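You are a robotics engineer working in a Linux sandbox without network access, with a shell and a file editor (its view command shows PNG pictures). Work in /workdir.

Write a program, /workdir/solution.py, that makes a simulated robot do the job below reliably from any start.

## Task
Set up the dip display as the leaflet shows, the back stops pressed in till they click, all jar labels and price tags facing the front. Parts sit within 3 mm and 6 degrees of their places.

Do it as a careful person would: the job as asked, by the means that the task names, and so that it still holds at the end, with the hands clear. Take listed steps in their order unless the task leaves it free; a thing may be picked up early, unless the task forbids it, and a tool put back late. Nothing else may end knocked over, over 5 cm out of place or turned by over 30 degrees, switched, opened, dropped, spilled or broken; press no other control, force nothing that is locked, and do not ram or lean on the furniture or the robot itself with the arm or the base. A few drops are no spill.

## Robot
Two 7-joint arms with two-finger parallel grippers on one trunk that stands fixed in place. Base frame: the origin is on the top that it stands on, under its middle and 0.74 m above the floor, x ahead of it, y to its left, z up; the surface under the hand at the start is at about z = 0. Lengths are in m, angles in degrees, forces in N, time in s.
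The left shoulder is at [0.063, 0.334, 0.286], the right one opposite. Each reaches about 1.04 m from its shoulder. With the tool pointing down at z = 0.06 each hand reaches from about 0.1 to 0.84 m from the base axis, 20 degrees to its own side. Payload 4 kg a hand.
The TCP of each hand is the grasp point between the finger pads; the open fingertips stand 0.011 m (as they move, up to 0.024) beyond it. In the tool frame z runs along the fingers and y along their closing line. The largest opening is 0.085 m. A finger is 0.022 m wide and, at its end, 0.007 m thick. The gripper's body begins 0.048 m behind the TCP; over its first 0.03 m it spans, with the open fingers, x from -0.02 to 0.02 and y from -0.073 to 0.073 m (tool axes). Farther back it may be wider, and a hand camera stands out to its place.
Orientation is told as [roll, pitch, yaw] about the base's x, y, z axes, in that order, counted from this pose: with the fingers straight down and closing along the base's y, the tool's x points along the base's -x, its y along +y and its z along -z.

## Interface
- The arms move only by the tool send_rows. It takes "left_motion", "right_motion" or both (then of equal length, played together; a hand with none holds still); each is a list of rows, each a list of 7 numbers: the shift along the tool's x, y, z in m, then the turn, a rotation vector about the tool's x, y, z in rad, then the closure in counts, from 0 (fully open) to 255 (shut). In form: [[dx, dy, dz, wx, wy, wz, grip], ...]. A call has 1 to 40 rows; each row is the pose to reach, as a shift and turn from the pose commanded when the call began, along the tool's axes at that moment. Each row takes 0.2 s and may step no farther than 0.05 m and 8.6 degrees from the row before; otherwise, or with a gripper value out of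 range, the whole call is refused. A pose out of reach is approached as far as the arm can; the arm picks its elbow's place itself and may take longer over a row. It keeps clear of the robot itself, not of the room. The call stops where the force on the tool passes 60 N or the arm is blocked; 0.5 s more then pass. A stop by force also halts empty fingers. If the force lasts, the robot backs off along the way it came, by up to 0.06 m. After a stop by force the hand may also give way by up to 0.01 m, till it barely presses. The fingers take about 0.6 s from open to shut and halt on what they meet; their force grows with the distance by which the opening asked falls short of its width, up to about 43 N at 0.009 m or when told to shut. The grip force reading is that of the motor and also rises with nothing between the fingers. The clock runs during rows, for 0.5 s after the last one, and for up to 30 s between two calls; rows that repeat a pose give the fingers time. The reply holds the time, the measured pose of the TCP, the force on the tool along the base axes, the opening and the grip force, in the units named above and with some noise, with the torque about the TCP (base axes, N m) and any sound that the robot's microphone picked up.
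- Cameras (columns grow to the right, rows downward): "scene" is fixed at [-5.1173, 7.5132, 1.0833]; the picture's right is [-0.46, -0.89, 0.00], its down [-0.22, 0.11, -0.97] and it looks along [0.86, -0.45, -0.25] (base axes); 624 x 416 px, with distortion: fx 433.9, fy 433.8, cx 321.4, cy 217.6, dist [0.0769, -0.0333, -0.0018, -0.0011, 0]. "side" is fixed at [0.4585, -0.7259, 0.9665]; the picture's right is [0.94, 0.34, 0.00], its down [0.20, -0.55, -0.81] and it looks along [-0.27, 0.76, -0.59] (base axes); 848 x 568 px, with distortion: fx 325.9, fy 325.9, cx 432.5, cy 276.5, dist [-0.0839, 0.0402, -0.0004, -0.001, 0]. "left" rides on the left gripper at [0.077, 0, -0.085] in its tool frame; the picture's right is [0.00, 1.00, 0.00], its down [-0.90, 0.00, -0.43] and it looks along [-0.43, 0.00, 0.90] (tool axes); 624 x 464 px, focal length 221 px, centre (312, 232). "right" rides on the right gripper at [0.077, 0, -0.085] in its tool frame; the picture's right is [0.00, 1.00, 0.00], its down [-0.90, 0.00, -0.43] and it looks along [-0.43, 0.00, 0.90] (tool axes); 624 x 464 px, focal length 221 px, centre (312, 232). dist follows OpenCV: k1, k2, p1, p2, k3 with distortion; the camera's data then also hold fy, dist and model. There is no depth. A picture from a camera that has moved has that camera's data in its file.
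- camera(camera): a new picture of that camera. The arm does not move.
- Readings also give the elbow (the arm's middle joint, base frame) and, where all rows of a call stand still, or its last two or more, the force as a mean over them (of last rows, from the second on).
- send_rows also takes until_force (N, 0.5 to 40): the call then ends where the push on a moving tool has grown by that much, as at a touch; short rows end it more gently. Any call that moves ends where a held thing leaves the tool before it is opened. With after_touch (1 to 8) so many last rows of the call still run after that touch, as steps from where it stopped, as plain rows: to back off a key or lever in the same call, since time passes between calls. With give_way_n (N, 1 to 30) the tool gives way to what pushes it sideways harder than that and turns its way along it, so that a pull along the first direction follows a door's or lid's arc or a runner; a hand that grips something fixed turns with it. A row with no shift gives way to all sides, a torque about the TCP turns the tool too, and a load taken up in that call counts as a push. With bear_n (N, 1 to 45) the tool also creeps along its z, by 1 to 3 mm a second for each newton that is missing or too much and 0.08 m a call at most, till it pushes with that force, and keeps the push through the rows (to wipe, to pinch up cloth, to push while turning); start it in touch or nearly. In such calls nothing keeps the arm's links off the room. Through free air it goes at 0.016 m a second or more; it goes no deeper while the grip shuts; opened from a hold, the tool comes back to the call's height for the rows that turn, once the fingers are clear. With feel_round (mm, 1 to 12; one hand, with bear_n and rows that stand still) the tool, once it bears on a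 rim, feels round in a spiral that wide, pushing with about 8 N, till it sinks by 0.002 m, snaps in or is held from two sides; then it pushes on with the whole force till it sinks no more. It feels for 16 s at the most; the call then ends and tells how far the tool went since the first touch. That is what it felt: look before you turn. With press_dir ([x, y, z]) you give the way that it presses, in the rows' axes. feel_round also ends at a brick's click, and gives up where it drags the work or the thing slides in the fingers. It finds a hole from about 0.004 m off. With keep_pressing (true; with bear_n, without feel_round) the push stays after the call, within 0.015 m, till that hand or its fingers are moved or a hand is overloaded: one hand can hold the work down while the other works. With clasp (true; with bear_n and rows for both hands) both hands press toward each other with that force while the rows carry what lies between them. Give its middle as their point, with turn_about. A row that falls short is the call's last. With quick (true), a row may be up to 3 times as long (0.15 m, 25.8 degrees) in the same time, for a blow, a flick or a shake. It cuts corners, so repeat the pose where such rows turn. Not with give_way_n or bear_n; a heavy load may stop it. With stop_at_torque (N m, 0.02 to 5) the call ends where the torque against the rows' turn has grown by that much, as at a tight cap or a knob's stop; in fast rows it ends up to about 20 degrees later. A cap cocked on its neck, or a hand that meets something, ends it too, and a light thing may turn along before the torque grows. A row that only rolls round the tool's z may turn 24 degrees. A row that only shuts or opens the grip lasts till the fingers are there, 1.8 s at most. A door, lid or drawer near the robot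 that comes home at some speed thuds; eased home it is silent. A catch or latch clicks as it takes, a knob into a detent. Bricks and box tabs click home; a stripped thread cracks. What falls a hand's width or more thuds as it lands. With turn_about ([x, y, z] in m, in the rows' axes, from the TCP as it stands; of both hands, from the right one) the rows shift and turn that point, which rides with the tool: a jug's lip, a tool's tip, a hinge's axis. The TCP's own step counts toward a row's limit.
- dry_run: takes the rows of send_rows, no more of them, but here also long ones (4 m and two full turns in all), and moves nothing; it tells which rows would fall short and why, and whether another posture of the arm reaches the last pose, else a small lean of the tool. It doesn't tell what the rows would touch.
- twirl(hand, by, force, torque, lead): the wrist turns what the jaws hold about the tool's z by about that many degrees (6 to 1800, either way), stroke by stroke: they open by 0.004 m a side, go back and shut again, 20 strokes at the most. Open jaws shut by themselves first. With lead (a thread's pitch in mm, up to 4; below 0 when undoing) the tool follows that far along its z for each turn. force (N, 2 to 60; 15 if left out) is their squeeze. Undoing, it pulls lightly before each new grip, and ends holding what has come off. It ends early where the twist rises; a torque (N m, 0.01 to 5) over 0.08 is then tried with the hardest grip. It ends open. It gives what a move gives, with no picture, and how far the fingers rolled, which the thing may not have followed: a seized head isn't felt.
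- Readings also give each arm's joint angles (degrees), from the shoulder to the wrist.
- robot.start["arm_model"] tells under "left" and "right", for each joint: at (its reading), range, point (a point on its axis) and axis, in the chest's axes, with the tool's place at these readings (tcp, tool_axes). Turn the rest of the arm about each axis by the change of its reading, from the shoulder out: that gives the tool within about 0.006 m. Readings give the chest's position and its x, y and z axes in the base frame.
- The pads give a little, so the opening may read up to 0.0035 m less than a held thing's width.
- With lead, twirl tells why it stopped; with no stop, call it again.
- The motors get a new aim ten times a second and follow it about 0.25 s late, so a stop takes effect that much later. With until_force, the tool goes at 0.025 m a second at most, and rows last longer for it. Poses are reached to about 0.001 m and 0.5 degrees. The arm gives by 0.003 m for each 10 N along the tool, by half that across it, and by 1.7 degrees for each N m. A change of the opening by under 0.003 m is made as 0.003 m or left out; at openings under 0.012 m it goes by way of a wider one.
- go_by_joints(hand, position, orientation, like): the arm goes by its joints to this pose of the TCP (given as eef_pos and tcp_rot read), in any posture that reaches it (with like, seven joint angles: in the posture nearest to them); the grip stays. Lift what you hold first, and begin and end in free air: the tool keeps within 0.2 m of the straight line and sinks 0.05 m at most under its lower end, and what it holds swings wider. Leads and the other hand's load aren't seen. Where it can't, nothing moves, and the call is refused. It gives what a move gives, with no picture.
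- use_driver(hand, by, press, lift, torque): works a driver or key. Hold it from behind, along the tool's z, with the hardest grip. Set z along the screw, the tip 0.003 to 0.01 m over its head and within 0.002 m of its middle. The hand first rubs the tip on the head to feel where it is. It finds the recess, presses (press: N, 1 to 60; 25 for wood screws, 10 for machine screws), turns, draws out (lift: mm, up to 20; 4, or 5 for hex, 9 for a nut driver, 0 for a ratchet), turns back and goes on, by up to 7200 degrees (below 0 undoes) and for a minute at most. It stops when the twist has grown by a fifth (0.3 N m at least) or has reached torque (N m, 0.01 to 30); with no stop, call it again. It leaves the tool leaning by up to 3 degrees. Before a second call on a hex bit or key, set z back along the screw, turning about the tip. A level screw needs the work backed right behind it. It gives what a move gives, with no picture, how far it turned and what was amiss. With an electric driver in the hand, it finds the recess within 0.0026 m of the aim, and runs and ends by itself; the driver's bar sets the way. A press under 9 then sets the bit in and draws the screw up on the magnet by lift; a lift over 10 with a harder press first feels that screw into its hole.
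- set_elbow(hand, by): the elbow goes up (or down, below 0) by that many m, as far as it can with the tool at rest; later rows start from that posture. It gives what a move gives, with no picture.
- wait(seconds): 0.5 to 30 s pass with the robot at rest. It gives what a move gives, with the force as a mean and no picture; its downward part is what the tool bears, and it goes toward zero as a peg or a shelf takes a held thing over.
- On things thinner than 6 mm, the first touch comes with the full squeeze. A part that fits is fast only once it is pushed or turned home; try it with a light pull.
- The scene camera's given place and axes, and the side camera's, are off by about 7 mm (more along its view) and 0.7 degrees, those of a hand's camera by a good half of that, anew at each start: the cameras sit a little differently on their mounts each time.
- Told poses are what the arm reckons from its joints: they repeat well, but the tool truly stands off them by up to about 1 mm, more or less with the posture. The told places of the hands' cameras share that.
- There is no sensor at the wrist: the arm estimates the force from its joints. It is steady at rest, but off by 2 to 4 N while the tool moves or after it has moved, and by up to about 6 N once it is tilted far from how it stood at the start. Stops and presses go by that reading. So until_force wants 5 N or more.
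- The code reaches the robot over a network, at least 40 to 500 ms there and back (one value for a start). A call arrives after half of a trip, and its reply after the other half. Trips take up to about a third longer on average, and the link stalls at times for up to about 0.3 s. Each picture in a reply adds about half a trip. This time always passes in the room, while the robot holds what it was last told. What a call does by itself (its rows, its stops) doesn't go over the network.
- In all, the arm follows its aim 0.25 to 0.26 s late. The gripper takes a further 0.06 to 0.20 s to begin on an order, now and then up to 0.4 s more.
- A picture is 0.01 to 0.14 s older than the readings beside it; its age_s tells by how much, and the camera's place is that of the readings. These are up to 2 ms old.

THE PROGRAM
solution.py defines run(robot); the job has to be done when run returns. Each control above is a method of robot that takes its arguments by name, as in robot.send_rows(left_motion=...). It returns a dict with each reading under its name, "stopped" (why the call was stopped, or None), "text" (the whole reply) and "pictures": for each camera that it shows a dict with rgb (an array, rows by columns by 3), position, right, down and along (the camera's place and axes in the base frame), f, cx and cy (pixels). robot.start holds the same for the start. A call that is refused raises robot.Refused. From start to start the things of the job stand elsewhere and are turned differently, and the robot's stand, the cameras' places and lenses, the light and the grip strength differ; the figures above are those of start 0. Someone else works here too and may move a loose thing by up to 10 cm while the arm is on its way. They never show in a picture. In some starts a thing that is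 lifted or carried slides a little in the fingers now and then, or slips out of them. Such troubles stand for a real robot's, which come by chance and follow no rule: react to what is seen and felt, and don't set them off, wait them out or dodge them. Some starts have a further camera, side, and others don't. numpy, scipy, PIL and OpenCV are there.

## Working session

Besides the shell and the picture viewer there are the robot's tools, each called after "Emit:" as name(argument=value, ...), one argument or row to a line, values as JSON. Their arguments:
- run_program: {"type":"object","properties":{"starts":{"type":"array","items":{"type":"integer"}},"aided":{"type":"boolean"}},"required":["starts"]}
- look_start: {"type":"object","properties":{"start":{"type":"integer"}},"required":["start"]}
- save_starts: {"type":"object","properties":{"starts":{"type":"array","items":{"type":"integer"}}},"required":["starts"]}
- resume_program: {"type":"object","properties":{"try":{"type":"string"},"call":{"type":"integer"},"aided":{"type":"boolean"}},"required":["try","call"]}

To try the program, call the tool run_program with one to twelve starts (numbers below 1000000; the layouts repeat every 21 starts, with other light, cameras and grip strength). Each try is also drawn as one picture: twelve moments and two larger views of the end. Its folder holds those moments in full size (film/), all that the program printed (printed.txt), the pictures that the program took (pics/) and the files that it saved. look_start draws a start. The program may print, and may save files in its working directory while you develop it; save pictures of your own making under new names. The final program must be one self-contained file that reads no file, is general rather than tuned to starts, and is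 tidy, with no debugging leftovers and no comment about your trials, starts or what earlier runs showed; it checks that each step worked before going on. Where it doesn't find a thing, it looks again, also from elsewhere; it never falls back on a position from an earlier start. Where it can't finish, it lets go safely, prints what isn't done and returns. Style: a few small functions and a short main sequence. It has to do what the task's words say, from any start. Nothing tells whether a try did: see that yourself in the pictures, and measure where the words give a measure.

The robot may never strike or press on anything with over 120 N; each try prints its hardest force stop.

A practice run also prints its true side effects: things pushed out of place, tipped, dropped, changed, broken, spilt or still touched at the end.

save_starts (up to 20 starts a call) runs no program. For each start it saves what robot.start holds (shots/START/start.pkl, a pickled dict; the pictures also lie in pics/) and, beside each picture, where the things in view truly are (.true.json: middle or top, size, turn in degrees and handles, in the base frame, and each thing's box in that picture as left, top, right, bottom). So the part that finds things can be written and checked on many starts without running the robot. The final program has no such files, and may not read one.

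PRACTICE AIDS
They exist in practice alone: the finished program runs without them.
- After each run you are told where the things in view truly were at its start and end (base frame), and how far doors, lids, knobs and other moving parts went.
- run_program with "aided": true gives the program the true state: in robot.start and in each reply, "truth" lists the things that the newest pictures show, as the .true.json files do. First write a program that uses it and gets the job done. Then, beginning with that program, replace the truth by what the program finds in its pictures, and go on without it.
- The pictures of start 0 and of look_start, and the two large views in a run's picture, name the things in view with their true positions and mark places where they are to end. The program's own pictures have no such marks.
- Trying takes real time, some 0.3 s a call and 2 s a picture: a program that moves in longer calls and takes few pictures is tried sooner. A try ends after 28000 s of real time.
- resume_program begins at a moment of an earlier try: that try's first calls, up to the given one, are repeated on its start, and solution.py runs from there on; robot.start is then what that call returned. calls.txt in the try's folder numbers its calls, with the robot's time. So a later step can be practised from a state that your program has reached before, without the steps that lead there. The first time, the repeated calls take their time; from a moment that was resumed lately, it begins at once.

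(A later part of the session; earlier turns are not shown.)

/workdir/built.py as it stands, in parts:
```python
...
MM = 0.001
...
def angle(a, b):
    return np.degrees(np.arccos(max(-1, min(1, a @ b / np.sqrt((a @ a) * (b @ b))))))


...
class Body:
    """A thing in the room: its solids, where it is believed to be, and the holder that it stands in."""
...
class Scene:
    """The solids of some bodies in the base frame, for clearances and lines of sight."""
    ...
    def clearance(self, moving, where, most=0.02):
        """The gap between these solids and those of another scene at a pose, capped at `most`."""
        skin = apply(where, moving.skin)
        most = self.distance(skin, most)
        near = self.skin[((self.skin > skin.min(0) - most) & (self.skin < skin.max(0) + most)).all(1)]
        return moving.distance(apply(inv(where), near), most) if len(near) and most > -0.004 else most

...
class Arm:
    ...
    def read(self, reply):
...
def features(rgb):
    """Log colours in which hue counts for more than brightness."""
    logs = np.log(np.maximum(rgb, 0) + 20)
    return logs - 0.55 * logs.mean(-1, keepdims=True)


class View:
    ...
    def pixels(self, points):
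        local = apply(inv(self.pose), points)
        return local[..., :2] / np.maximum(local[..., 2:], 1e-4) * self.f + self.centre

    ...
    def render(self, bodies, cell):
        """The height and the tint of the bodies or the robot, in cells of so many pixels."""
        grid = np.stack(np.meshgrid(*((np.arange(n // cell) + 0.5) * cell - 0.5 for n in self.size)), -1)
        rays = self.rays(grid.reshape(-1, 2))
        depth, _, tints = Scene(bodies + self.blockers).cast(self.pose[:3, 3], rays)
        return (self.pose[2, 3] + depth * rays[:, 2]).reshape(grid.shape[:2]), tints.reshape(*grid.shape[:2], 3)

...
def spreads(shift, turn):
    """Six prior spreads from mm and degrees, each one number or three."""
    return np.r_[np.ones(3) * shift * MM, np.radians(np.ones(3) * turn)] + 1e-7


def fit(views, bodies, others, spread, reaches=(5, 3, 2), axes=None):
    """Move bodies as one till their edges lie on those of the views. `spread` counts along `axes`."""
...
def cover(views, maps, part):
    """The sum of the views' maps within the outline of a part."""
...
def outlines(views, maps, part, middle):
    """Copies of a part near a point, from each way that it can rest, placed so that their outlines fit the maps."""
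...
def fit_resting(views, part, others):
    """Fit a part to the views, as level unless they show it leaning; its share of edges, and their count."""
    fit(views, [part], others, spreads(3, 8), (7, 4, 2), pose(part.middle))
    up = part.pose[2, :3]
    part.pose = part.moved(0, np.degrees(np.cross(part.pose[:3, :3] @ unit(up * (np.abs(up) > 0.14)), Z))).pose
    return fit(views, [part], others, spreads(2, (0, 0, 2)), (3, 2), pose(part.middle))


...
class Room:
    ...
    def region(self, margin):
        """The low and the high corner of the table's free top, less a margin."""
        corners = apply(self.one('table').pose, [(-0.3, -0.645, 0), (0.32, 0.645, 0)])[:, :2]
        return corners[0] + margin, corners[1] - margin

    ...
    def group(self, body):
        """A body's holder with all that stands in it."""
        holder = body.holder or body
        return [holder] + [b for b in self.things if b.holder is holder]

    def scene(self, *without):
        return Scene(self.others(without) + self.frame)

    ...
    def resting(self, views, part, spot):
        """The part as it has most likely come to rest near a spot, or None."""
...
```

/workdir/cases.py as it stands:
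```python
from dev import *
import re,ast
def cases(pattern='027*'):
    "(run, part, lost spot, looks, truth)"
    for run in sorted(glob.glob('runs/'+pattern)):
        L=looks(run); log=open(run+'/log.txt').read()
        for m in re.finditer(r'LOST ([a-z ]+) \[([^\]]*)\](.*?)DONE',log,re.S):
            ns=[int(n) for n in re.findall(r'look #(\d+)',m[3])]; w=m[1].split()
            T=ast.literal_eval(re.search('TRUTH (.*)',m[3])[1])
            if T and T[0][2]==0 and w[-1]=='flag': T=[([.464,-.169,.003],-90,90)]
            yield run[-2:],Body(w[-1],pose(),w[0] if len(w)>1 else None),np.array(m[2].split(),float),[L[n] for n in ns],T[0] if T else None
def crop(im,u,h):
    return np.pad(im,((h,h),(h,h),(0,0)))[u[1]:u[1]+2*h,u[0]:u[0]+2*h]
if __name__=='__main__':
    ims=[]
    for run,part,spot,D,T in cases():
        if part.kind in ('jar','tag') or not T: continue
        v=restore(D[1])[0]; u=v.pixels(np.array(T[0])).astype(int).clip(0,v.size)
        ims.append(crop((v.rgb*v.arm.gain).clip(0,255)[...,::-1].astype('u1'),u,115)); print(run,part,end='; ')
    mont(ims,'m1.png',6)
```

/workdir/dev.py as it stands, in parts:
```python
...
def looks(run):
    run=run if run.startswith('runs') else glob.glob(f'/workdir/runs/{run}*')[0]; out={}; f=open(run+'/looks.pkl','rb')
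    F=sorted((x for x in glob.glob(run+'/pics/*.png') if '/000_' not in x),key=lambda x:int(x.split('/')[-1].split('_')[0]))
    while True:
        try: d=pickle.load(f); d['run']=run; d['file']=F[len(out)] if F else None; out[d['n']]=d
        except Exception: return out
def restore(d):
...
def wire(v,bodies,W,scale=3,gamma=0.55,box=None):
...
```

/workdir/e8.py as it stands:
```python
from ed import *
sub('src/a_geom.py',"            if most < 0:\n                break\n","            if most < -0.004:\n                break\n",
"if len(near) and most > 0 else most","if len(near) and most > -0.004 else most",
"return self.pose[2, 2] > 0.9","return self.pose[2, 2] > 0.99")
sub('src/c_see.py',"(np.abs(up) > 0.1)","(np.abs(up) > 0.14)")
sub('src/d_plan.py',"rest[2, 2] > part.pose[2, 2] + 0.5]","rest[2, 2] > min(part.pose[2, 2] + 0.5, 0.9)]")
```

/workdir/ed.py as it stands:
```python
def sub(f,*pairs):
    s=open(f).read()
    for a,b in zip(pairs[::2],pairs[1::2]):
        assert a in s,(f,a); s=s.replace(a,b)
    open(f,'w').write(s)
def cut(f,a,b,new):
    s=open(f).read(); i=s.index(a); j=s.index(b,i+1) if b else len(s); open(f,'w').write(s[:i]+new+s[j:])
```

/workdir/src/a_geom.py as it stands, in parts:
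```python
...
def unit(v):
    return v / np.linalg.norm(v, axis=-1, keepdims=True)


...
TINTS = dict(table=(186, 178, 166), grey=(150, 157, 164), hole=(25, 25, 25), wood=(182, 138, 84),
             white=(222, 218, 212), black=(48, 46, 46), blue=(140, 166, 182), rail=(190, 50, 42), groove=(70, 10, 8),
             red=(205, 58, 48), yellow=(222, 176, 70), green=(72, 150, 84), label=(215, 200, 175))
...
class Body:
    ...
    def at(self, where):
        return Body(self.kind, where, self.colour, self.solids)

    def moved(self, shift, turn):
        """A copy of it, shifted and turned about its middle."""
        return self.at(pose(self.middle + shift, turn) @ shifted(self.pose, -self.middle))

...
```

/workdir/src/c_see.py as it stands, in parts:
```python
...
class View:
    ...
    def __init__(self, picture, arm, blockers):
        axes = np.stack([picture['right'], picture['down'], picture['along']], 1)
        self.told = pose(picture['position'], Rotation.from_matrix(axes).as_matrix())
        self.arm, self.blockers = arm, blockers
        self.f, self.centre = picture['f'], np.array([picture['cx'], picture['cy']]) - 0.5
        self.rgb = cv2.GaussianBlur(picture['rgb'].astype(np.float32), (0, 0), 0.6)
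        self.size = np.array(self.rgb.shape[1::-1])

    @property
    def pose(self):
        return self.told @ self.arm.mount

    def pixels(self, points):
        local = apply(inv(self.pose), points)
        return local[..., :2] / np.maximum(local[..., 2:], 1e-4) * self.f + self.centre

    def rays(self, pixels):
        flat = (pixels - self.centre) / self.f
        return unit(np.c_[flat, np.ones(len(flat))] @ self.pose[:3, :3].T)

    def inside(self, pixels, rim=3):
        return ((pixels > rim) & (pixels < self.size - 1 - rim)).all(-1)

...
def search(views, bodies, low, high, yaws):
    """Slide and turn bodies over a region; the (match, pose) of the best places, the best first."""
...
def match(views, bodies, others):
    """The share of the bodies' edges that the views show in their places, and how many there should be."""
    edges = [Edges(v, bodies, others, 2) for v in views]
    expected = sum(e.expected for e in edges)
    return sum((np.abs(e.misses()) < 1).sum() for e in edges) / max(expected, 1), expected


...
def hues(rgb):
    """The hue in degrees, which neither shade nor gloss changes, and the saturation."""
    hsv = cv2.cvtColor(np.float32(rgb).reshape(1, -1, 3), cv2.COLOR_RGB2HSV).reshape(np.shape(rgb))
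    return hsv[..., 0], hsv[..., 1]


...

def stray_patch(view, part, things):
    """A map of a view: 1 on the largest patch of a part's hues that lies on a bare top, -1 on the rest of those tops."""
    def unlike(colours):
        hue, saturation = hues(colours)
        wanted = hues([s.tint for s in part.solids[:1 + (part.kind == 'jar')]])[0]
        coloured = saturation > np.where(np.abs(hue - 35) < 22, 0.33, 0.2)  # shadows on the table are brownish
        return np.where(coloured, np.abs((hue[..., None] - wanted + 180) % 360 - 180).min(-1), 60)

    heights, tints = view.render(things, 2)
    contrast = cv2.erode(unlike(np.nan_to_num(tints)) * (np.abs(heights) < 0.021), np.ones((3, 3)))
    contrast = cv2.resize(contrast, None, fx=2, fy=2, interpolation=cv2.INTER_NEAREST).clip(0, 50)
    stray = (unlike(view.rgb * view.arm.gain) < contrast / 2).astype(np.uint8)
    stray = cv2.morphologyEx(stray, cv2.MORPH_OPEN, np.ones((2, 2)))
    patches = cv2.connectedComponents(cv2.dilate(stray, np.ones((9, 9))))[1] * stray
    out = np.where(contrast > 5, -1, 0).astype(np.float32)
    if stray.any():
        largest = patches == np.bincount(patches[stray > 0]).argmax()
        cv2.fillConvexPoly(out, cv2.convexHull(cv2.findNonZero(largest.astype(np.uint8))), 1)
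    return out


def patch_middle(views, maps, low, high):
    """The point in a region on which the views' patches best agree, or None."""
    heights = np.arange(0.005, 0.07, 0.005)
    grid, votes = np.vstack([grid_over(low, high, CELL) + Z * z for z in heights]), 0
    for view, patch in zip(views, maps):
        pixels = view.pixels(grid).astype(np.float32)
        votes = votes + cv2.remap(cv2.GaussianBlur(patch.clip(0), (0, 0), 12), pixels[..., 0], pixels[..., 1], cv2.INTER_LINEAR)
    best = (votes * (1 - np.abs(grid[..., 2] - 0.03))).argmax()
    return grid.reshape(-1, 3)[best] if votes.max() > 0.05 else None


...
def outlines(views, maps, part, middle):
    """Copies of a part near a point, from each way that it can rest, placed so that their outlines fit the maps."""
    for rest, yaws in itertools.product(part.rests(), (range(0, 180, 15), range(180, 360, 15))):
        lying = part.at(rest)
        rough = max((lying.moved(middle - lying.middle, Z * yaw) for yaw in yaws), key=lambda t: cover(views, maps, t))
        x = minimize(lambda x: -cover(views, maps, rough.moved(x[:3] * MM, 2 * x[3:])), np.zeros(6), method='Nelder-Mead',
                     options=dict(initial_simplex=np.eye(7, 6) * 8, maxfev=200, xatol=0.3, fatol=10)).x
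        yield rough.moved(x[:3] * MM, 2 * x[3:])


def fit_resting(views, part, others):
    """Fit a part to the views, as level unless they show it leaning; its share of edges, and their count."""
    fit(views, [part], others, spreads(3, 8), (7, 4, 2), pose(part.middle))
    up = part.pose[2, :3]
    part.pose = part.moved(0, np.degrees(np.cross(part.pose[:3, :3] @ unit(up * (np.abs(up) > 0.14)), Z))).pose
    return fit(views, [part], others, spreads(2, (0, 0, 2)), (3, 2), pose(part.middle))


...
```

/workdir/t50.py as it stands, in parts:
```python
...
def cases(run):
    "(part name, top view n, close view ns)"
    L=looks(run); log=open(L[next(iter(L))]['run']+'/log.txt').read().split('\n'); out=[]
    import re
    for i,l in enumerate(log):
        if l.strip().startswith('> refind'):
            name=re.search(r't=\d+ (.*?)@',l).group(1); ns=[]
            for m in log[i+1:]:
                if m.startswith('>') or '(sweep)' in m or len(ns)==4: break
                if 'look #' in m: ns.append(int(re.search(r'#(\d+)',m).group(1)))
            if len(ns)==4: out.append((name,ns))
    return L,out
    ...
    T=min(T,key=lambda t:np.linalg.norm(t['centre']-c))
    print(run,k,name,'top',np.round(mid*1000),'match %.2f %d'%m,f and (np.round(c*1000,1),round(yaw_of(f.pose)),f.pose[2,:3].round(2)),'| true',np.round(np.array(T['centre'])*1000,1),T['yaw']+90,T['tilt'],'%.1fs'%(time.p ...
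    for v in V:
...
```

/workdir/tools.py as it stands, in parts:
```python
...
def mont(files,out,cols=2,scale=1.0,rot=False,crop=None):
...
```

View /workdir/m1.png

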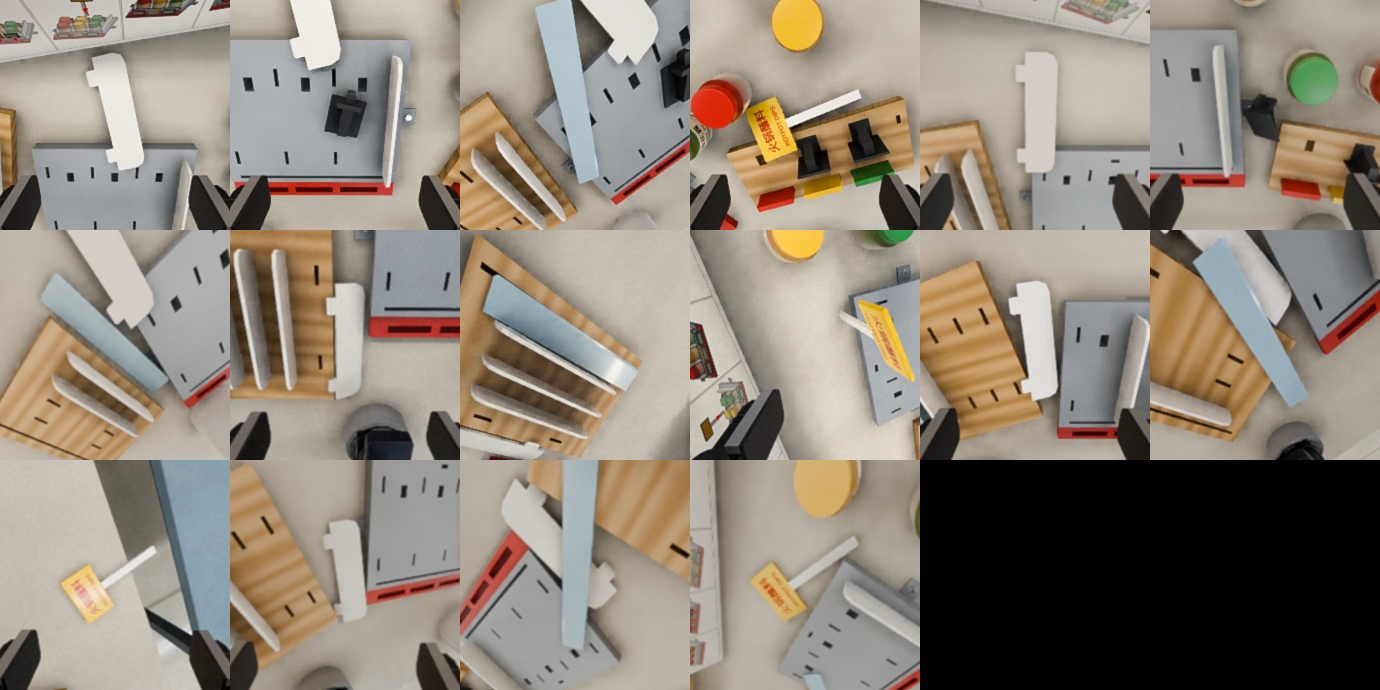

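```bash
cd /workdir; cat > t58.py <<'E'
from cases import *
def smap(view,part,things):
    heights,tints=view.render(things,2)
    seen=features(cv2.resize(view.rgb*view.arm.gain,None,fx=.5,fy=.5,interpolation=cv2.INTER_AREA))
    wanted=features(np.nan_to_num(tints)).astype('f4'); bare=(np.abs(heights)<0.021)&np.isfinite(tints[...,0])
    bare=cv2.erode(bare.astype('u1'),np.ones((3,3)))>0
    bare&=cv2.morphologyEx(wanted,cv2.MORPH_GRADIENT,np.ones((3,3))).max(-1)<0.05
    d=(seen-wanted); light=np.median(d[bare],0)+0*d
    for k in range(3):
        w=(bare/(1+(np.linalg.norm(d-light,axis=-1)/0.08)**2)).astype('f4')
        light=cv2.GaussianBlur(d*w[...,None],(0,0),20)/(cv2.GaussianBlur(w,(0,0),20)[...,None]+1e-6)
    toward=features(part.solids[0].tint)-wanted; size=np.linalg.norm(toward,axis=-1)+1e-6
    a=np.linalg.norm(d-light,axis=-1); b=np.linalg.norm(d-light-toward,axis=-1)
    return bare*(a-b)/size
ims=[]
for run,part,spot,D,T in cases():
    if part.kind in ('jar','tag','flag') or not T: continue
    v,W,_=restore(D[0]); m=smap(v,part,W)
    im=np.dstack([m.clip(-1,0)*-120,m.clip(0,1)*255,m.clip(0,1)*255]).astype('u1'); cv2.circle(im,tuple((v.pixels(np.array(T[0]))/2).astype(int)),3,(0,0,255),-1)
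    ims.append(im); print(run,part,end='; ')
mont(ims,'m1.png',4)
E
OMP_NUM_THREADS=1 python t58.py
```

```text
86 divider; 86 stop; 86 fence; 89 divider; 89 stop; 89 fence; 91 divider; 91 fence; 94 divider; 94 fence; 96 divider; 96 fence; 
```

View /workdir/m1.png

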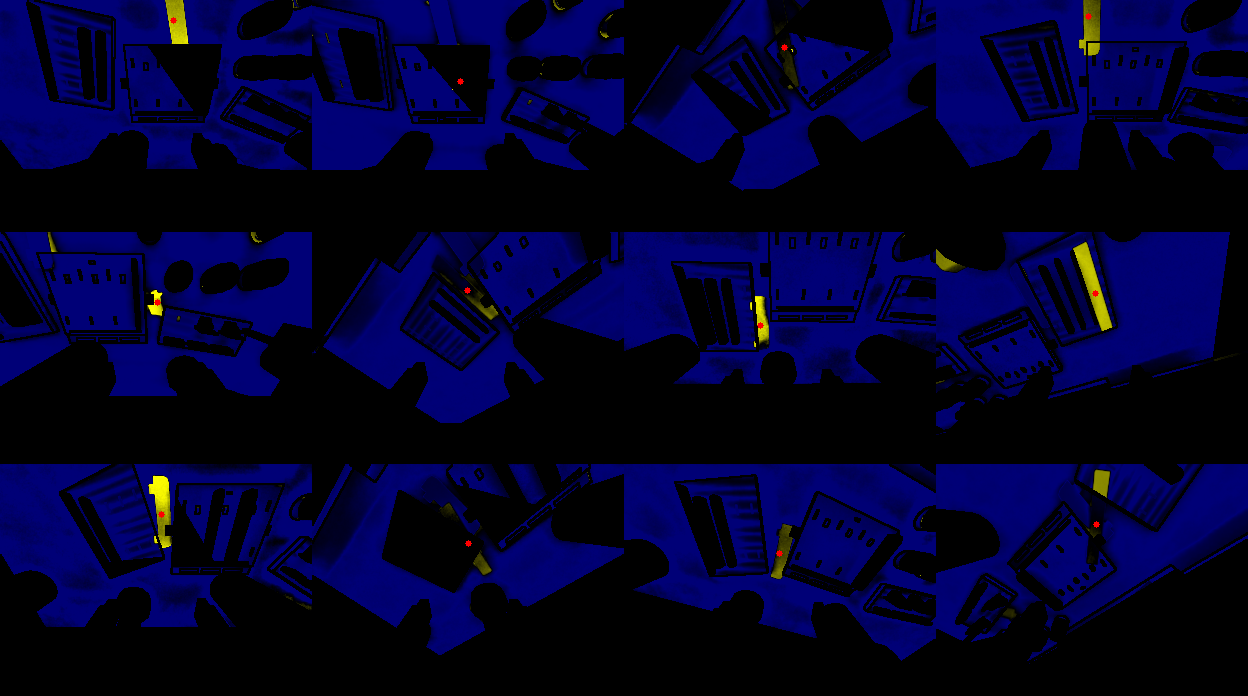

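```bash
cd /workdir; cp src/c_see.py c_see_hue.py; python - <<'E'
from ed import *
cut('src/c_see.py','def stray_patch(','def patch_middle(','''def stray_patch(view, part, things):
    """A map of a view: 1 on the largest patch of a part's tints that lies on a bare top, -1 on the rest of those tops."""
    heights, tints = view.render(things, 2)
    wanted = features(np.float32(np.nan_to_num(tints)))
    seen = features(cv2.resize(view.rgb * view.arm.gain, None, fx=0.5, fy=0.5, interpolation=cv2.INTER_AREA))
    bare = (np.abs(heights) < 0.025) & (cv2.morphologyEx(wanted, cv2.MORPH_GRADIENT, np.ones((3, 3))).max(-1) < 0.05)
    bare &= np.isfinite(tints[..., 0])
    light = np.median((seen - wanted)[bare], 0)
    for _ in range(3):
        weight = np.float32(bare / (1 + ((seen - wanted - light) ** 2).sum(-1) / 0.08 ** 2))[..., None]
        light = (cv2.GaussianBlur((seen - wanted) * weight, (0, 0), 20)
                 / cv2.GaussianBlur(weight + 1e-6, (0, 0), 20)[..., None])
    own = [np.linalg.norm(seen - light - features(solid.tint), axis=-1) for solid in part.solids]
    stray = np.uint8(bare & (np.min(own, 0) < 0.9 * np.linalg.norm(seen - light - wanted, axis=-1)))
    stray = cv2.morphologyEx(stray, cv2.MORPH_OPEN, np.ones((3, 3)))
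    patches = cv2.connectedComponents(cv2.dilate(stray, np.ones((9, 9))))[1] * stray
    out = -np.float32(bare)
    if stray.any():
        largest = patches == np.bincount(patches[stray > 0]).argmax()
        cv2.fillConvexPoly(out, cv2.convexHull(cv2.findNonZero(np.uint8(largest))), 1)
    return cv2.resize(out, None, fx=2, fy=2)


''')
E
cat > t59.py <<'E'
from cases import *
import time
class R(Room):
    def __init__(s,W): s.things=W; s.frame=[]
def old_cases(runs):
    for run in runs:
        L=looks(run); log=open(L[next(iter(L))]['run']+'/log.txt').read().split('\n')
        for i,l in enumerate(log):
            if l.strip().startswith('> refind'):
                m=re.search(r't=\d+ (.*?)@\[([^\]]*)',l); w=m[1].split(); ns=[]
                for x in log[i+1:]:
                    if x.startswith('>') or '(sweep)' in x or len(ns)==4: break
                    if 'look #' in x: ns.append(int(re.search(r'#(\d+)',x).group(1)))
                W=restore(L[ns[0]])[1]
                T=[t for n in ns for t in L[n]['truth'] if w[-1] in t['name'] and w[0] in t['name'] and all(np.linalg.norm(b.middle-t['centre'])>0.012 for b in W if b.kind==w[-1])]
                if len(ns)==4 and T: yield run,Body(w[-1],pose(),w[0] if len(w)>1 else None),np.array(m[2].split(),float)*[MM,MM,0],[L[n] for n in ns],(T[-1]['centre'],T[-1]['yaw'],T[-1]['tilt'])
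C=list(cases()) if sys.argv[1]=='new' else list(old_cases('022_start22 022_start26 024_start44 024_start49 025_start44 025_start49 026_start77'.split()))
ims=[]; extra={}
for k,(run,part,spot,D,T) in enumerate(C):
    if not T or len(D)<4: continue
    if len(sys.argv)>2 and str(k) not in sys.argv[2].split(',') and part.kind not in sys.argv[2]: continue
    V=[restore(d)[0] for d in D]; W=restore(D[0])[1]+(extra.setdefault(run,[]) if sys.argv[1]=='new' else []); t=time.process_time(); r=R(W); c=np.array(T[0])
    mid=patch_middle(V[:1],[stray_patch(V[0],part,W)],*r.region(0))
    f=r.resting(V[1:],part,c); m=match(V[1:],[f],W) if f else (0,0)
    if f and sys.argv[1]=='new': extra[run].append(f)
    print(k,run,part,'top off',mid is not None and round(np.hypot(*(mid-c)[:2])*1000),'match %.2f %d'%m,f and (np.round((c-f.middle)*1000),round(angle(f.pose[:3,2],Z))),T[2],'%.0fs'%(time.process_time()-t))
    for v in V[:1]+V[1:4 if len(sys.argv)>2 else 1]:
        u=v.pixels(c).astype(int).clip(0,v.size); im=wire(v,[f],W+[f],2,0.8) if f else cv2.resize(v.rgb[...,::-1].astype('u1'),None,fx=2,fy=2)
        M=cv2.resize((stray_patch(v,part,W)>0).astype('u1'),None,fx=2,fy=2,interpolation=0); cv2.drawContours(im,cv2.findContours(M,0,1)[0],-1,(255,255,0),1)
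        ims.append(crop(im,2*u,170))
mont(ims,f'm_{sys.argv[1]}.png',8 if len(ims)>16 else 4,0.55 if len(ims)>16 else 1)
E
export OMP_NUM_THREADS=1; python t59.py new > o1.txt 2>&1 & python t59.py old > o2.txt 2>&1; wait; cat o1.txt o2.txt | sed 's/array//; s/  */ /g'
```

```text
0 86 divider top off 36 match 0.00 0 None 92 4s
1 86 stop top off 2 match 0.96 275 (([ 0., -0., 1.]), 90) 90 4s
2 86 fence top off 69 match 0.00 0 None 90 3s
3 86 flag top off 30 match 0.86 435 (([0., 0., 0.]), 90) 89 4s
4 86 yellow tag top off 16 match 0.00 0 None 90 3s
5 86 green jar top off 11 match 0.00 0 None 90 2s
6 89 divider top off 39 match 0.00 0 None 90 3s
7 89 stop top off 5 match 0.81 243 (([-0., -0., -1.]), 114) 111 4s
8 89 fence top off 48 match 0.00 0 None 106 3s
9 89 green tag top off 6 match 0.70 255 (([-1., -0., 1.]), 90) 90 3s
10 89 yellow jar top off 4 match 0.00 0 None 0 2s
11 91 divider top off 12 match 0.00 0 None 118 4s
13 91 fence top off 67 match 0.79 354 (([-0., -0., 1.]), 90) 90 4s
14 91 flag top off 70 match 0.58 424 (([ 61., 27., -74.]), 0) 90 4s
15 91 yellow tag top off 6 match 0.87 213 (([-0., 1., 4.]), 90) 90 4s
16 91 green jar top off 1 match 0.94 228 (([0., 0., 1.]), 0) 0 3s
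17 94 divider top off 26 match 0.00 0 None 106 4s
18 94 fence top off 65 match 0.00 0 None 100 3s
19 94 flag top off 70 match 0.00 0 None 90 3s
20 94 green tag top off 14 match 0.00 0 None 90 3s
21 94 red jar top off 28 match 0.00 0 None 90 2s
22 96 divider top off 28 match 0.88 433 (([-1., 0., -0.]), 78) 76 4s
24 96 fence top off 80 match 0.00 0 None 90 3s
25 96 flag top off 19 match 0.79 545 (([-0., 0., 1.]), 90) 90 3s
26 96 red tag top off 9 match 0.00 0 None 90 3s
27 96 green jar top off 3 match 0.79 224 (([ 0., -0., 1.]), 0) 0 2s
Traceback (most recent call last):
 File "/workdir/t59.py", line 17, in <module>
 C=list(cases()) if sys.argv[1]=='new' else list(old_cases('022_start22 022_start26 024_start44 024_start49 025_start44 025_start49 026_start77'.split()))
 ~~~~^^^^^^^^^^^^^^^^^^^^^^^^^^^^^^^^^^^^^^^^^^^^^^^^^^^^^^^^^^^^^^^^^^^^^^^^^^^^^^^^^^^^^^^^^^^^^^^^^^^^^^^^^^
 File "/workdir/t59.py", line 14, in old_cases
 W=restore(L[ns[0]])[1]
 ~~^^^
IndexError: list index out of range
```

```bash
cd /workdir; sed -i 's/^                W=restore(L\[ns\[0\]\])\[1\]/                if len(ns)<4: continue\n&/' t59.py; export OMP_NUM_THREADS=1; python t59.py new 0,2,4,5,6,11 > o1.txt 2>&1 & python t59.py old > o2.txt 2>&1; wait; cat o2.txt | sed 's/array//; s/  */ /g' | cut -c1-100
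```

```text
0 024_start44 red jar top off 4 match 0.97 226 (([-0., -0., 1.]), 0) 0 2s
1 024_start44 yellow jar top off 2 match 0.69 160 (([ 0., -0., 1.]), 0) 0 2s
2 024_start44 red tag top off 1 match 0.71 435 (([-1., 0., 0.]), 0) 0 4s
3 024_start44 yellow tag top off 1 match 0.72 368 (([-0., 1., 1.]), 0) 0 4s
4 024_start49 red jar top off 6 match 0.58 198 (([1., 1., 1.]), 90) 90 2s
5 025_start44 red jar top off 1 match 0.95 228 (([-0., -0., 1.]), 0) 0 2s
6 025_start44 yellow jar top off 3 match 0.00 0 None 0 2s
7 025_start44 yellow jar top off 6 match 0.79 179 (([-0., 1., 0.]), 90) 90 2s
8 025_start44 red tag top off 2 match 0.72 201 (([ 0., -0., 1.]), 90) 90 3s
9 025_start44 red tag top off 2 match 0.96 323 (([-0., -0., -0.]), 0) 0 3s
10 025_start44 yellow tag top off 2 match 0.00 0 None 90 4s
11 025_start44 yellow tag top off 2 match 0.76 323 (([-0., 0., 1.]), 0) 0 3s
12 025_start44 green tag top off 10 match 0.94 295 (([-0., 0., 1.]), 90) 90 3s
13 025_start49 yellow jar top off 207 match 0.84 158 (([-1., -0., 1.]), 0) 0 2s
14 025_start49 red jar top off 6 match 0.94 228 (([-0., 1., 1.]), 0) 0 2s
15 025_start49 red jar top off 2 match 0.95 228 (([ 0., -0., 1.]), 0) 0 2s
16 025_start49 green tag top off 16 match 0.00 0 None 90 3s
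17 025_start49 yellow tag top off 7 match 0.79 199 (([-0., 0., 3.]), 23) 155 4s
18 025_start49 red tag top off 11 match 0.00 0 None 90 4s
19 026_start77 divider top off 8 match 0.00 0 None 90 3s
```

View /workdir/m_new.png

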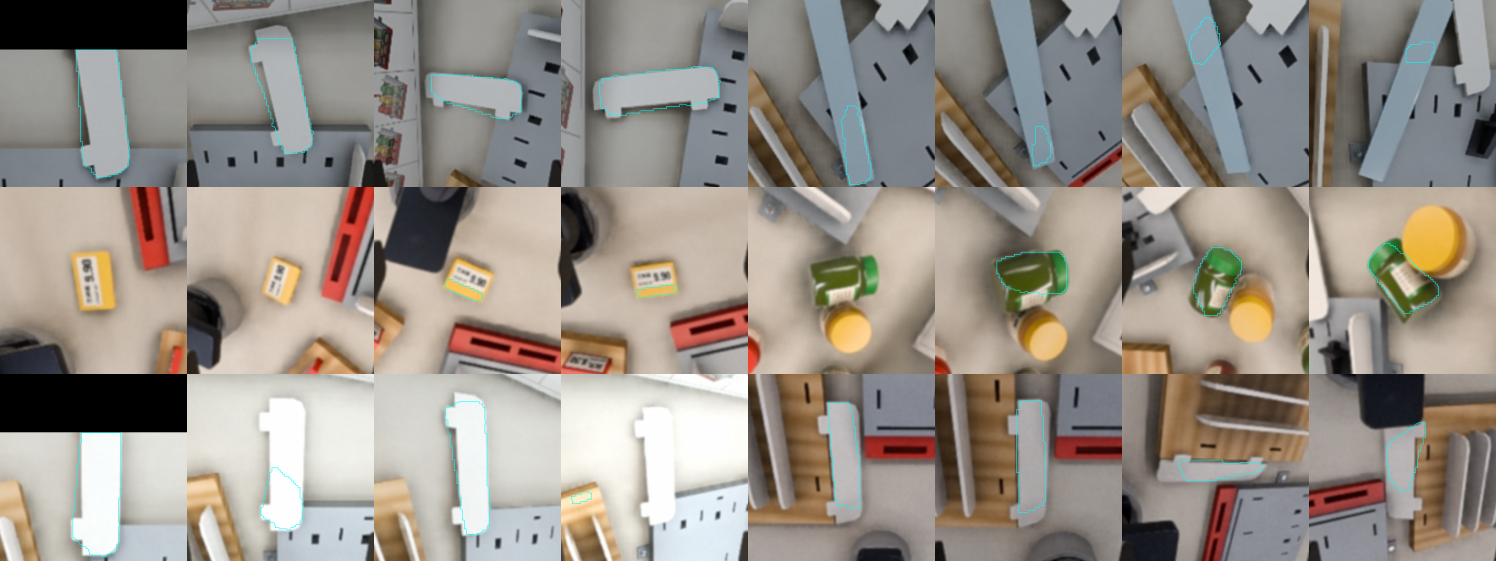

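```bash
cd /workdir; cat > t60.py <<'E'
from cases import *
for k,(run,part,spot,D,T) in enumerate(cases()):
    if not T or part.kind not in ('fence','divider'): continue
    out=[]
    for d in D[1:]:
        v,W,_=restore(d); heights,tints=v.render(W,2); wanted=features(np.float32(np.nan_to_num(tints)))
        seen=features(cv2.resize(v.rgb*v.arm.gain,None,fx=.5,fy=.5,interpolation=cv2.INTER_AREA))
        u=(v.pixels(np.array(T[0]))/2).astype(int); yy,xx=np.mgrid[:232,:312]; near=np.hypot(xx-u[0],yy-u[1])<55
        tab=near&(np.abs(heights)<0.002)&np.isfinite(tints[...,0]); light=np.median((seen-wanted)[tab],0)
        un=lambda f:(np.exp(f+0.55/0.45*f.mean())-20).round()
        bs=near&(np.abs(heights-0.02)<0.002)&(tints[...,0]==150); wd=near&(np.abs(heights-0.02)<0.003)&(tints[...,0]==182)
        out.append(str(un(seen[u[1],u[0]]-light)))
    print(k,run,part,*out,'base',un(np.median(seen[bs],0)-light) if bs.any() else '','wood',un(np.median(seen[wd],0)-light) if wd.any() else '')
    if k==0:
        V=[restore(d)[0] for d in D[1:]]; maps=[stray_patch(v,part,W) for v in V]; c=np.array(T[0]); mid=patch_middle(V,maps,c[:2]-.06,c[:2]+.06); print(mid)
        for t in outlines(V,maps,part,mid):
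            a=((c-t.middle)*1000).round(),t.pose[2,:3].round(2),cover(V,maps,t); m=fit(V,[t],W,spreads(3,8),(7,4,2),pose(t.middle))
            if a[2]>4000: print(*a,np.round(m,2),((c-t.middle)*1000).round(),t.pose[2,:3].round(2))
E
OMP_NUM_THREADS=1 python t60.py 2>&1 | sed 's/\.\([] ]\)/\1/g'
```

```text
0 86 divider [221 218 212] [225 223 217] [223 220 214] base  wood 
[0.419 0.19  0.02 ]
[1 2 6] [-0.24  0.92  0.31] 8291.25 [  0.91 342  ] [-0  1  0] [-0.15  0.99 -0.01]
[1 2 6] [ 0.24 -0.92  0.31] 8291.25 [  0.91 342  ] [-0  1  0] [ 0.15 -0.99 -0.01]
[-1  2  3] [-0.23 -0.95 -0.19] 8257.5625 [  0.19 227  ] [0 5 6] [-0.24 -0.9  -0.38]
[-1  2  4] [-0.23  0.95  0.2 ] 8310.6875 [  0.91 342  ] [-0  1  0] [-0.15  0.99 -0.01]
[-2  2  1] [-0.21 -0.93 -0.3 ] 8179.75 [  0.33 291  ] [-2  9 -6] [-0.12 -0.88 -0.46]
[-2  2  1] [ 0.21  0.93 -0.3 ] 8179.75 [  0.33 291  ] [-2  9 -6] [ 0.12  0.88 -0.46]
[-1  2  4] [ 0.23 -0.95  0.2 ] 8310.6875 [  0.91 342  ] [-0  1  0] [ 0.15 -0.99 -0.01]
[-1  2  3] [ 0.23  0.95 -0.19] 8257.5625 [  0.19 227  ] [0 5 6] [ 0.24  0.9  -0.38]
[-2  4  1] [-0.23  0.95 -0.23] 8429.375 [  0.97 318  ] [-0  1 -0] [-0.15  0.99 -0.01]
[-0  3  4] [ 0.25  0.96 -0.13] 8255.125 [  0.29 340  ] [-1 10  3] [ 0.2   0.98 -0.02]
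[-0  3  4] [-0.25 -0.96 -0.13] 8255.125 [  0.29 340  ] [-1 10  3] [-0.2  -0.98 -0.02]
[-2  4  1] [ 0.23 -0.95 -0.23] 8429.375 [  0.97 318  ] [-0  1 -0] [ 0.15 -0.99 -0.01]
2 86 fence [200 210 221] [195 206 216] [197 207 216] base  wood 
6 89 divider [207 200 193] [213 208 201] [192 185 180] base  wood 
8 89 fence [178 184 184] [164 172 173] [163 173 175] base  wood 
11 91 divider [218 216 210] [226 223 217] [212 208 201] base [164 167 169] wood 
13 91 fence [140 155 161] [140 161 171] [136 153 161] base  wood 
17 94 divider [228 227 225] [216 214 210] [216 215 212] base  wood 
18 94 fence [177 195 208] [209 217 228] [183 201 214] base  wood 
22 96 divider [212 209 204] [210 206 201] [214 212 206] base  wood 
24 96 fence [173 186 191] [176 186 190] [173 186 192] base  wood 
```

```bash
cd /workdir; python - <<'E'
from ed import *
cut('src/c_see.py','def stray_patch(','def patch_middle(','''def odd_hue(seen, tints, bare, part):
    """Where a picture has a coloured part's hues in place of the expected tints, and where that could be told."""
    def unlike(colours):
        hue, saturation = hues(colours)
        wanted = hues([solid.tint for solid in part.solids])[0]
        coloured = saturation > np.where(np.abs(hue - 35) < 22, 0.33, 0.2)  # shadows on the table are brownish
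        return np.where(coloured, np.abs((hue[..., None] - wanted + 180) % 360 - 180).min(-1), 60)

    contrast = cv2.erode(unlike(tints) * bare, np.ones((3, 3))).clip(0, 50)
    return unlike(seen) < contrast / 2, contrast > 5


def odd_shade(seen, tints, bare, part):
    """The same for a part without much colour: the picture is compared once the uneven light is taken out."""
    wanted = features(tints)
    bare = bare & (cv2.morphologyEx(wanted, cv2.MORPH_GRADIENT, np.ones((3, 3))).max(-1) < 0.05)
    excess, toward = features(seen) - wanted, features(part.solids[0].tint) - wanted
    light, stray = np.median(excess[bare], 0), np.zeros_like(bare)
    for _ in range(4):
        weight = np.float32(bare & ~stray) / (1 + ((excess - light) ** 2).sum(-1) / 0.05 ** 2)
        light = (cv2.GaussianBlur(np.float32(excess * weight[..., None]), (0, 0), 20)
                 / cv2.GaussianBlur(np.float32(weight + 1e-6), (0, 0), 20)[..., None])
        stray = ((excess - light) * unit(toward)).sum(-1) > np.maximum(0.05, 0.45 * np.linalg.norm(toward, axis=-1))
    return bare & stray, bare


def stray_patch(view, part, things):
    """A map of a view: 1 on the largest patch of a part's tints that lies on a bare top, -1 on the rest of those tops."""
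    heights, tints = view.render(things, 2)
    seen = cv2.resize(view.rgb * view.arm.gain, None, fx=0.5, fy=0.5, interpolation=cv2.INTER_AREA)
    bare = (np.abs(heights) < 0.025) & np.isfinite(tints[..., 0])
    odd = odd_hue if hues(part.solids[0].tint)[1] > 0.4 else odd_shade
    stray, known = odd(seen, np.float32(np.nan_to_num(tints)), bare, part)
    stray = cv2.morphologyEx(np.uint8(stray), cv2.MORPH_OPEN, np.ones((2, 2) if odd is odd_hue else (3, 3)))
    patches, out = cv2.connectedComponents(cv2.dilate(stray, np.ones((7, 7))))[1] * stray, -np.float32(known)
    if stray.any():
        largest = patches == np.bincount(patches[stray > 0]).argmax()
        cv2.fillConvexPoly(out, cv2.convexHull(cv2.findNonZero(np.uint8(largest))), 1)
    return cv2.resize(out, None, fx=2, fy=2)


''')
sub('src/c_see.py',"unit(up * (np.abs(up) > 0.14))","unit(up * (np.abs(up) * part.size > 0.008))")
sub('src/a_geom.py',"blue=(140, 166, 182)","blue=(160, 180, 192)",'''    @property
    def middle(self):
''','''    @property
    def size(self):
        return np.ptp(np.vstack([solid.corners for solid in self.solids]), axis=0)

    @property
    def middle(self):
''','''    def moved(self''','''    def plain(self):
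        """A copy of it without its white label or pole."""
        return Body(self.kind, self.pose, self.colour, self.solids[:1] if self.kind in ('tag', 'flag') else self.solids)

    def moved(self''')
sub('src/c_see.py',"unit(up * (np.abs(up) * part.size > 0.008))","unit(up * (np.abs(up) > min(0.14, 0.008 / part.size.max())))",
"    stray, known = odd(seen, np.float32(np.nan_to_num(tints)), bare, part)","    stray, known = odd(seen, np.float32(np.nan_to_num(tints)), bare, part.plain())",
"        lying = part.at(rest)\n","        lying = part.plain().at(rest)\n","        yield rough.moved(x[:3] * MM, 2 * x[3:])","        yield part.at(rough.moved(x[:3] * MM, 2 * x[3:]).pose)")
E
export OMP_NUM_THREADS=1; python t59.py new > o1.txt 2>&1 & python t59.py old > o2.txt 2>&1; wait; cat o1.txt | sed 's/array//; s/  */ /g' | cut -c1-100; grep -c . o2.txt; grep "None\|Error" o2.txt
```

```text
0 86 divider top off 36 match 0.00 0 None 92 4s
1 86 stop top off 12 match 0.96 275 (([ 0., -0., 1.]), 90) 90 4s
2 86 fence top off 81 match 0.67 421 (([0., 0., 2.]), 90) 90 3s
3 86 flag top off 44 match 0.86 466 (([0., 0., 0.]), 90) 89 3s
4 86 yellow tag top off 9 match 0.85 438 (([ 2., -0., 2.]), 90) 90 3s
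5 86 green jar top off 4 match 0.00 0 None 90 2s
6 89 divider top off 35 match 0.00 0 None 90 3s
7 89 stop top off 9 match 0.81 246 (([-1., -0., -1.]), 114) 111 4s
8 89 fence top off 52 match 0.38 492 (([-1., -0., -1.]), 86) 106 4s
9 89 green tag top off 6 match 0.00 0 None 90 3s
10 89 yellow jar top off 5 match 0.00 0 None 0 2s
11 91 divider top off 19 match 0.80 420 (([-0., -1., -0.]), 116) 118 4s
13 91 fence top off 67 match 0.93 354 (([-1., -0., 0.]), 90) 90 4s
14 91 flag top off 72 match 0.00 0 None 90 3s
15 91 yellow tag top off 8 match 0.86 213 (([-0., 1., 4.]), 90) 90 3s
16 91 green jar top off 4 match 0.92 222 (([0., 0., 1.]), 0) 0 3s
17 94 divider top off 39 match 0.94 447 (([ 0., -1., -0.]), 104) 106 4s
18 94 fence top off 65 match 0.56 490 (([ 1., -1., -0.]), 95) 100 4s
19 94 flag top off 67 match 0.00 0 None 90 3s
20 94 green tag top off 4 match 0.82 222 (([ 0., -1., 2.]), 90) 90 3s
21 94 red jar top off 28 match 0.66 199 (([ 1., -1., 2.]), 90) 90 2s
22 96 divider top off 32 match 0.89 433 (([-1., 0., -0.]), 78) 76 4s
24 96 fence top off 37 match 0.59 513 (([-0., 1., 1.]), 90) 90 3s
25 96 flag top off 41 match 0.81 545 (([-1., 0., 1.]), 90) 90 3s
26 96 red tag top off 3 match 0.80 356 (([ 0., -1., 0.]), 90) 90 3s
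27 96 green jar top off 3 match 0.79 224 (([ 0., -0., 1.]), 0) 0 2s
20
6 025_start44 yellow jar top off 11 match 0.00 0 None 0 2s
19 026_start77 divider top off 12 match 0.00 0 None 90 4s
```

```bash
cd /workdir; python - <<'E'
s=open('t59.py').read()
s=s.replace("    if f and sys.argv[1]=='new'","""    if not f:
        maps=[stray_patch(v,part,W) for v in V[1:]]; m2=patch_middle(V[1:],maps,c[:2]-.06,c[:2]+.06); H=[]
        for h in (outlines(V[1:],maps,part,m2) if m2 is not None else []):
            a,b=fit_resting(V[1:],h,W); H.append((round(b*(a-.35)),round(a,2),int(b),((c-h.middle)*1000).round(),h.pose[2,:3].round(2),round(r.scene().clearance(Scene([h]),pose())*1000,1)))
        print('   ',*sorted(H,key=lambda x:-x[0])[:2],sep='\\n    ')
    if f and sys.argv[1]=='new'""")
open('t59.py','w').write(s)
E
export OMP_NUM_THREADS=1; python t59.py new 0,5,6,9,10,19 > o1.txt 2>&1 & python t59.py old 6,19 > o2.txt 2>&1; wait; cat o1.txt o2.txt | sed 's/array//g; s/np.float64//g; s/  */ /g' | grep "[0-9]" | cut -c1-100; python -c "
from tools import *
mont(['m_new.png',cv2.resize(cv2.imread('m_old.png'),None,fx=.55,fy=.55)],'m1.png',1)"
```

```text
 (190, (0.91), 342, ([-0., 1., 0.]), ([-0.15, 0.99, -0. ]), (-6.3))
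 (190, (0.91), 342, ([-0., 1., 0.]), ([ 0.15, -0.99, -0. ]), (-6.3))
0 86 divider top off 36 match 0.00 0 None 92 7s
 (54, (0.7), 156, ([ 1., -0., 3.]), ([-0.98, 0.2 , -0. ]), (-10.7))
 (0, (0.36), 11, ([1., 3., 4.]), ([-0.13, -0. , -0.99]), (-14.9))
5 86 green jar top off 4 match 0.00 0 None 90 3s
 (217, (0.97), 347, ([ 1., 0., -1.]), ([-0.15, 0.99, 0.07]), (-7.7))
 (217, (0.97), 347, ([ 1., 0., -1.]), ([ 0.15, -0.99, 0.07]), (-7.7))
6 89 divider top off 35 match 0.00 0 None 90 7s
 (30, (0.52), 177, ([-7., -3., -8.]), ([ 0.66, 0.6 , -0.45]), (-14.9))
 (30, (0.52), 177, ([-7., -3., -8.]), ([ 0.66, -0.6 , 0.45]), (-14.9))
9 89 green tag top off 6 match 0.00 0 None 90 6s
 (58, (0.64), 197, ([ 9., -1., 1.]), ([-0.3 , 0. , 0.95]), (-7.6))
 (58, (0.64), 197, ([ 9., -1., 1.]), ([ 0.3 , -0. , 0.95]), (-7.6))
10 89 yellow jar top off 5 match 0.00 0 None 0 4s
 (110, (0.77), 264, ([ 0., -1., 3.]), ([-1. , -0.08, -0. ]), (-5.2))
 (110, (0.77), 264, ([ 0., -1., 3.]), ([ 1. , 0.08, -0. ]), (-5.2))
19 94 flag top off 67 match 0.00 0 None 90 5s
 (72, (0.8), 161, ([-1., 1., 0.]), ([ 0., -0., 1.]), (-16.2))
 (71, (0.79), 161, ([-1., 1., 1.]), ([-0., 0., 1.]), (-16.2))
6 025_start44 yellow jar top off 11 match 0.00 0 None 0 3s
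 (35, (0.61), 136, ([-17., 13., 0.]), ([-0.14, 0.99, -0. ]), (-9.9))
 (35, (0.61), 136, ([-17., 13., 0.]), ([ 0.14, -0.99, -0. ]), (-9.9))
19 026_start77 divider top off 12 match 0.00 0 None 90 6s
```

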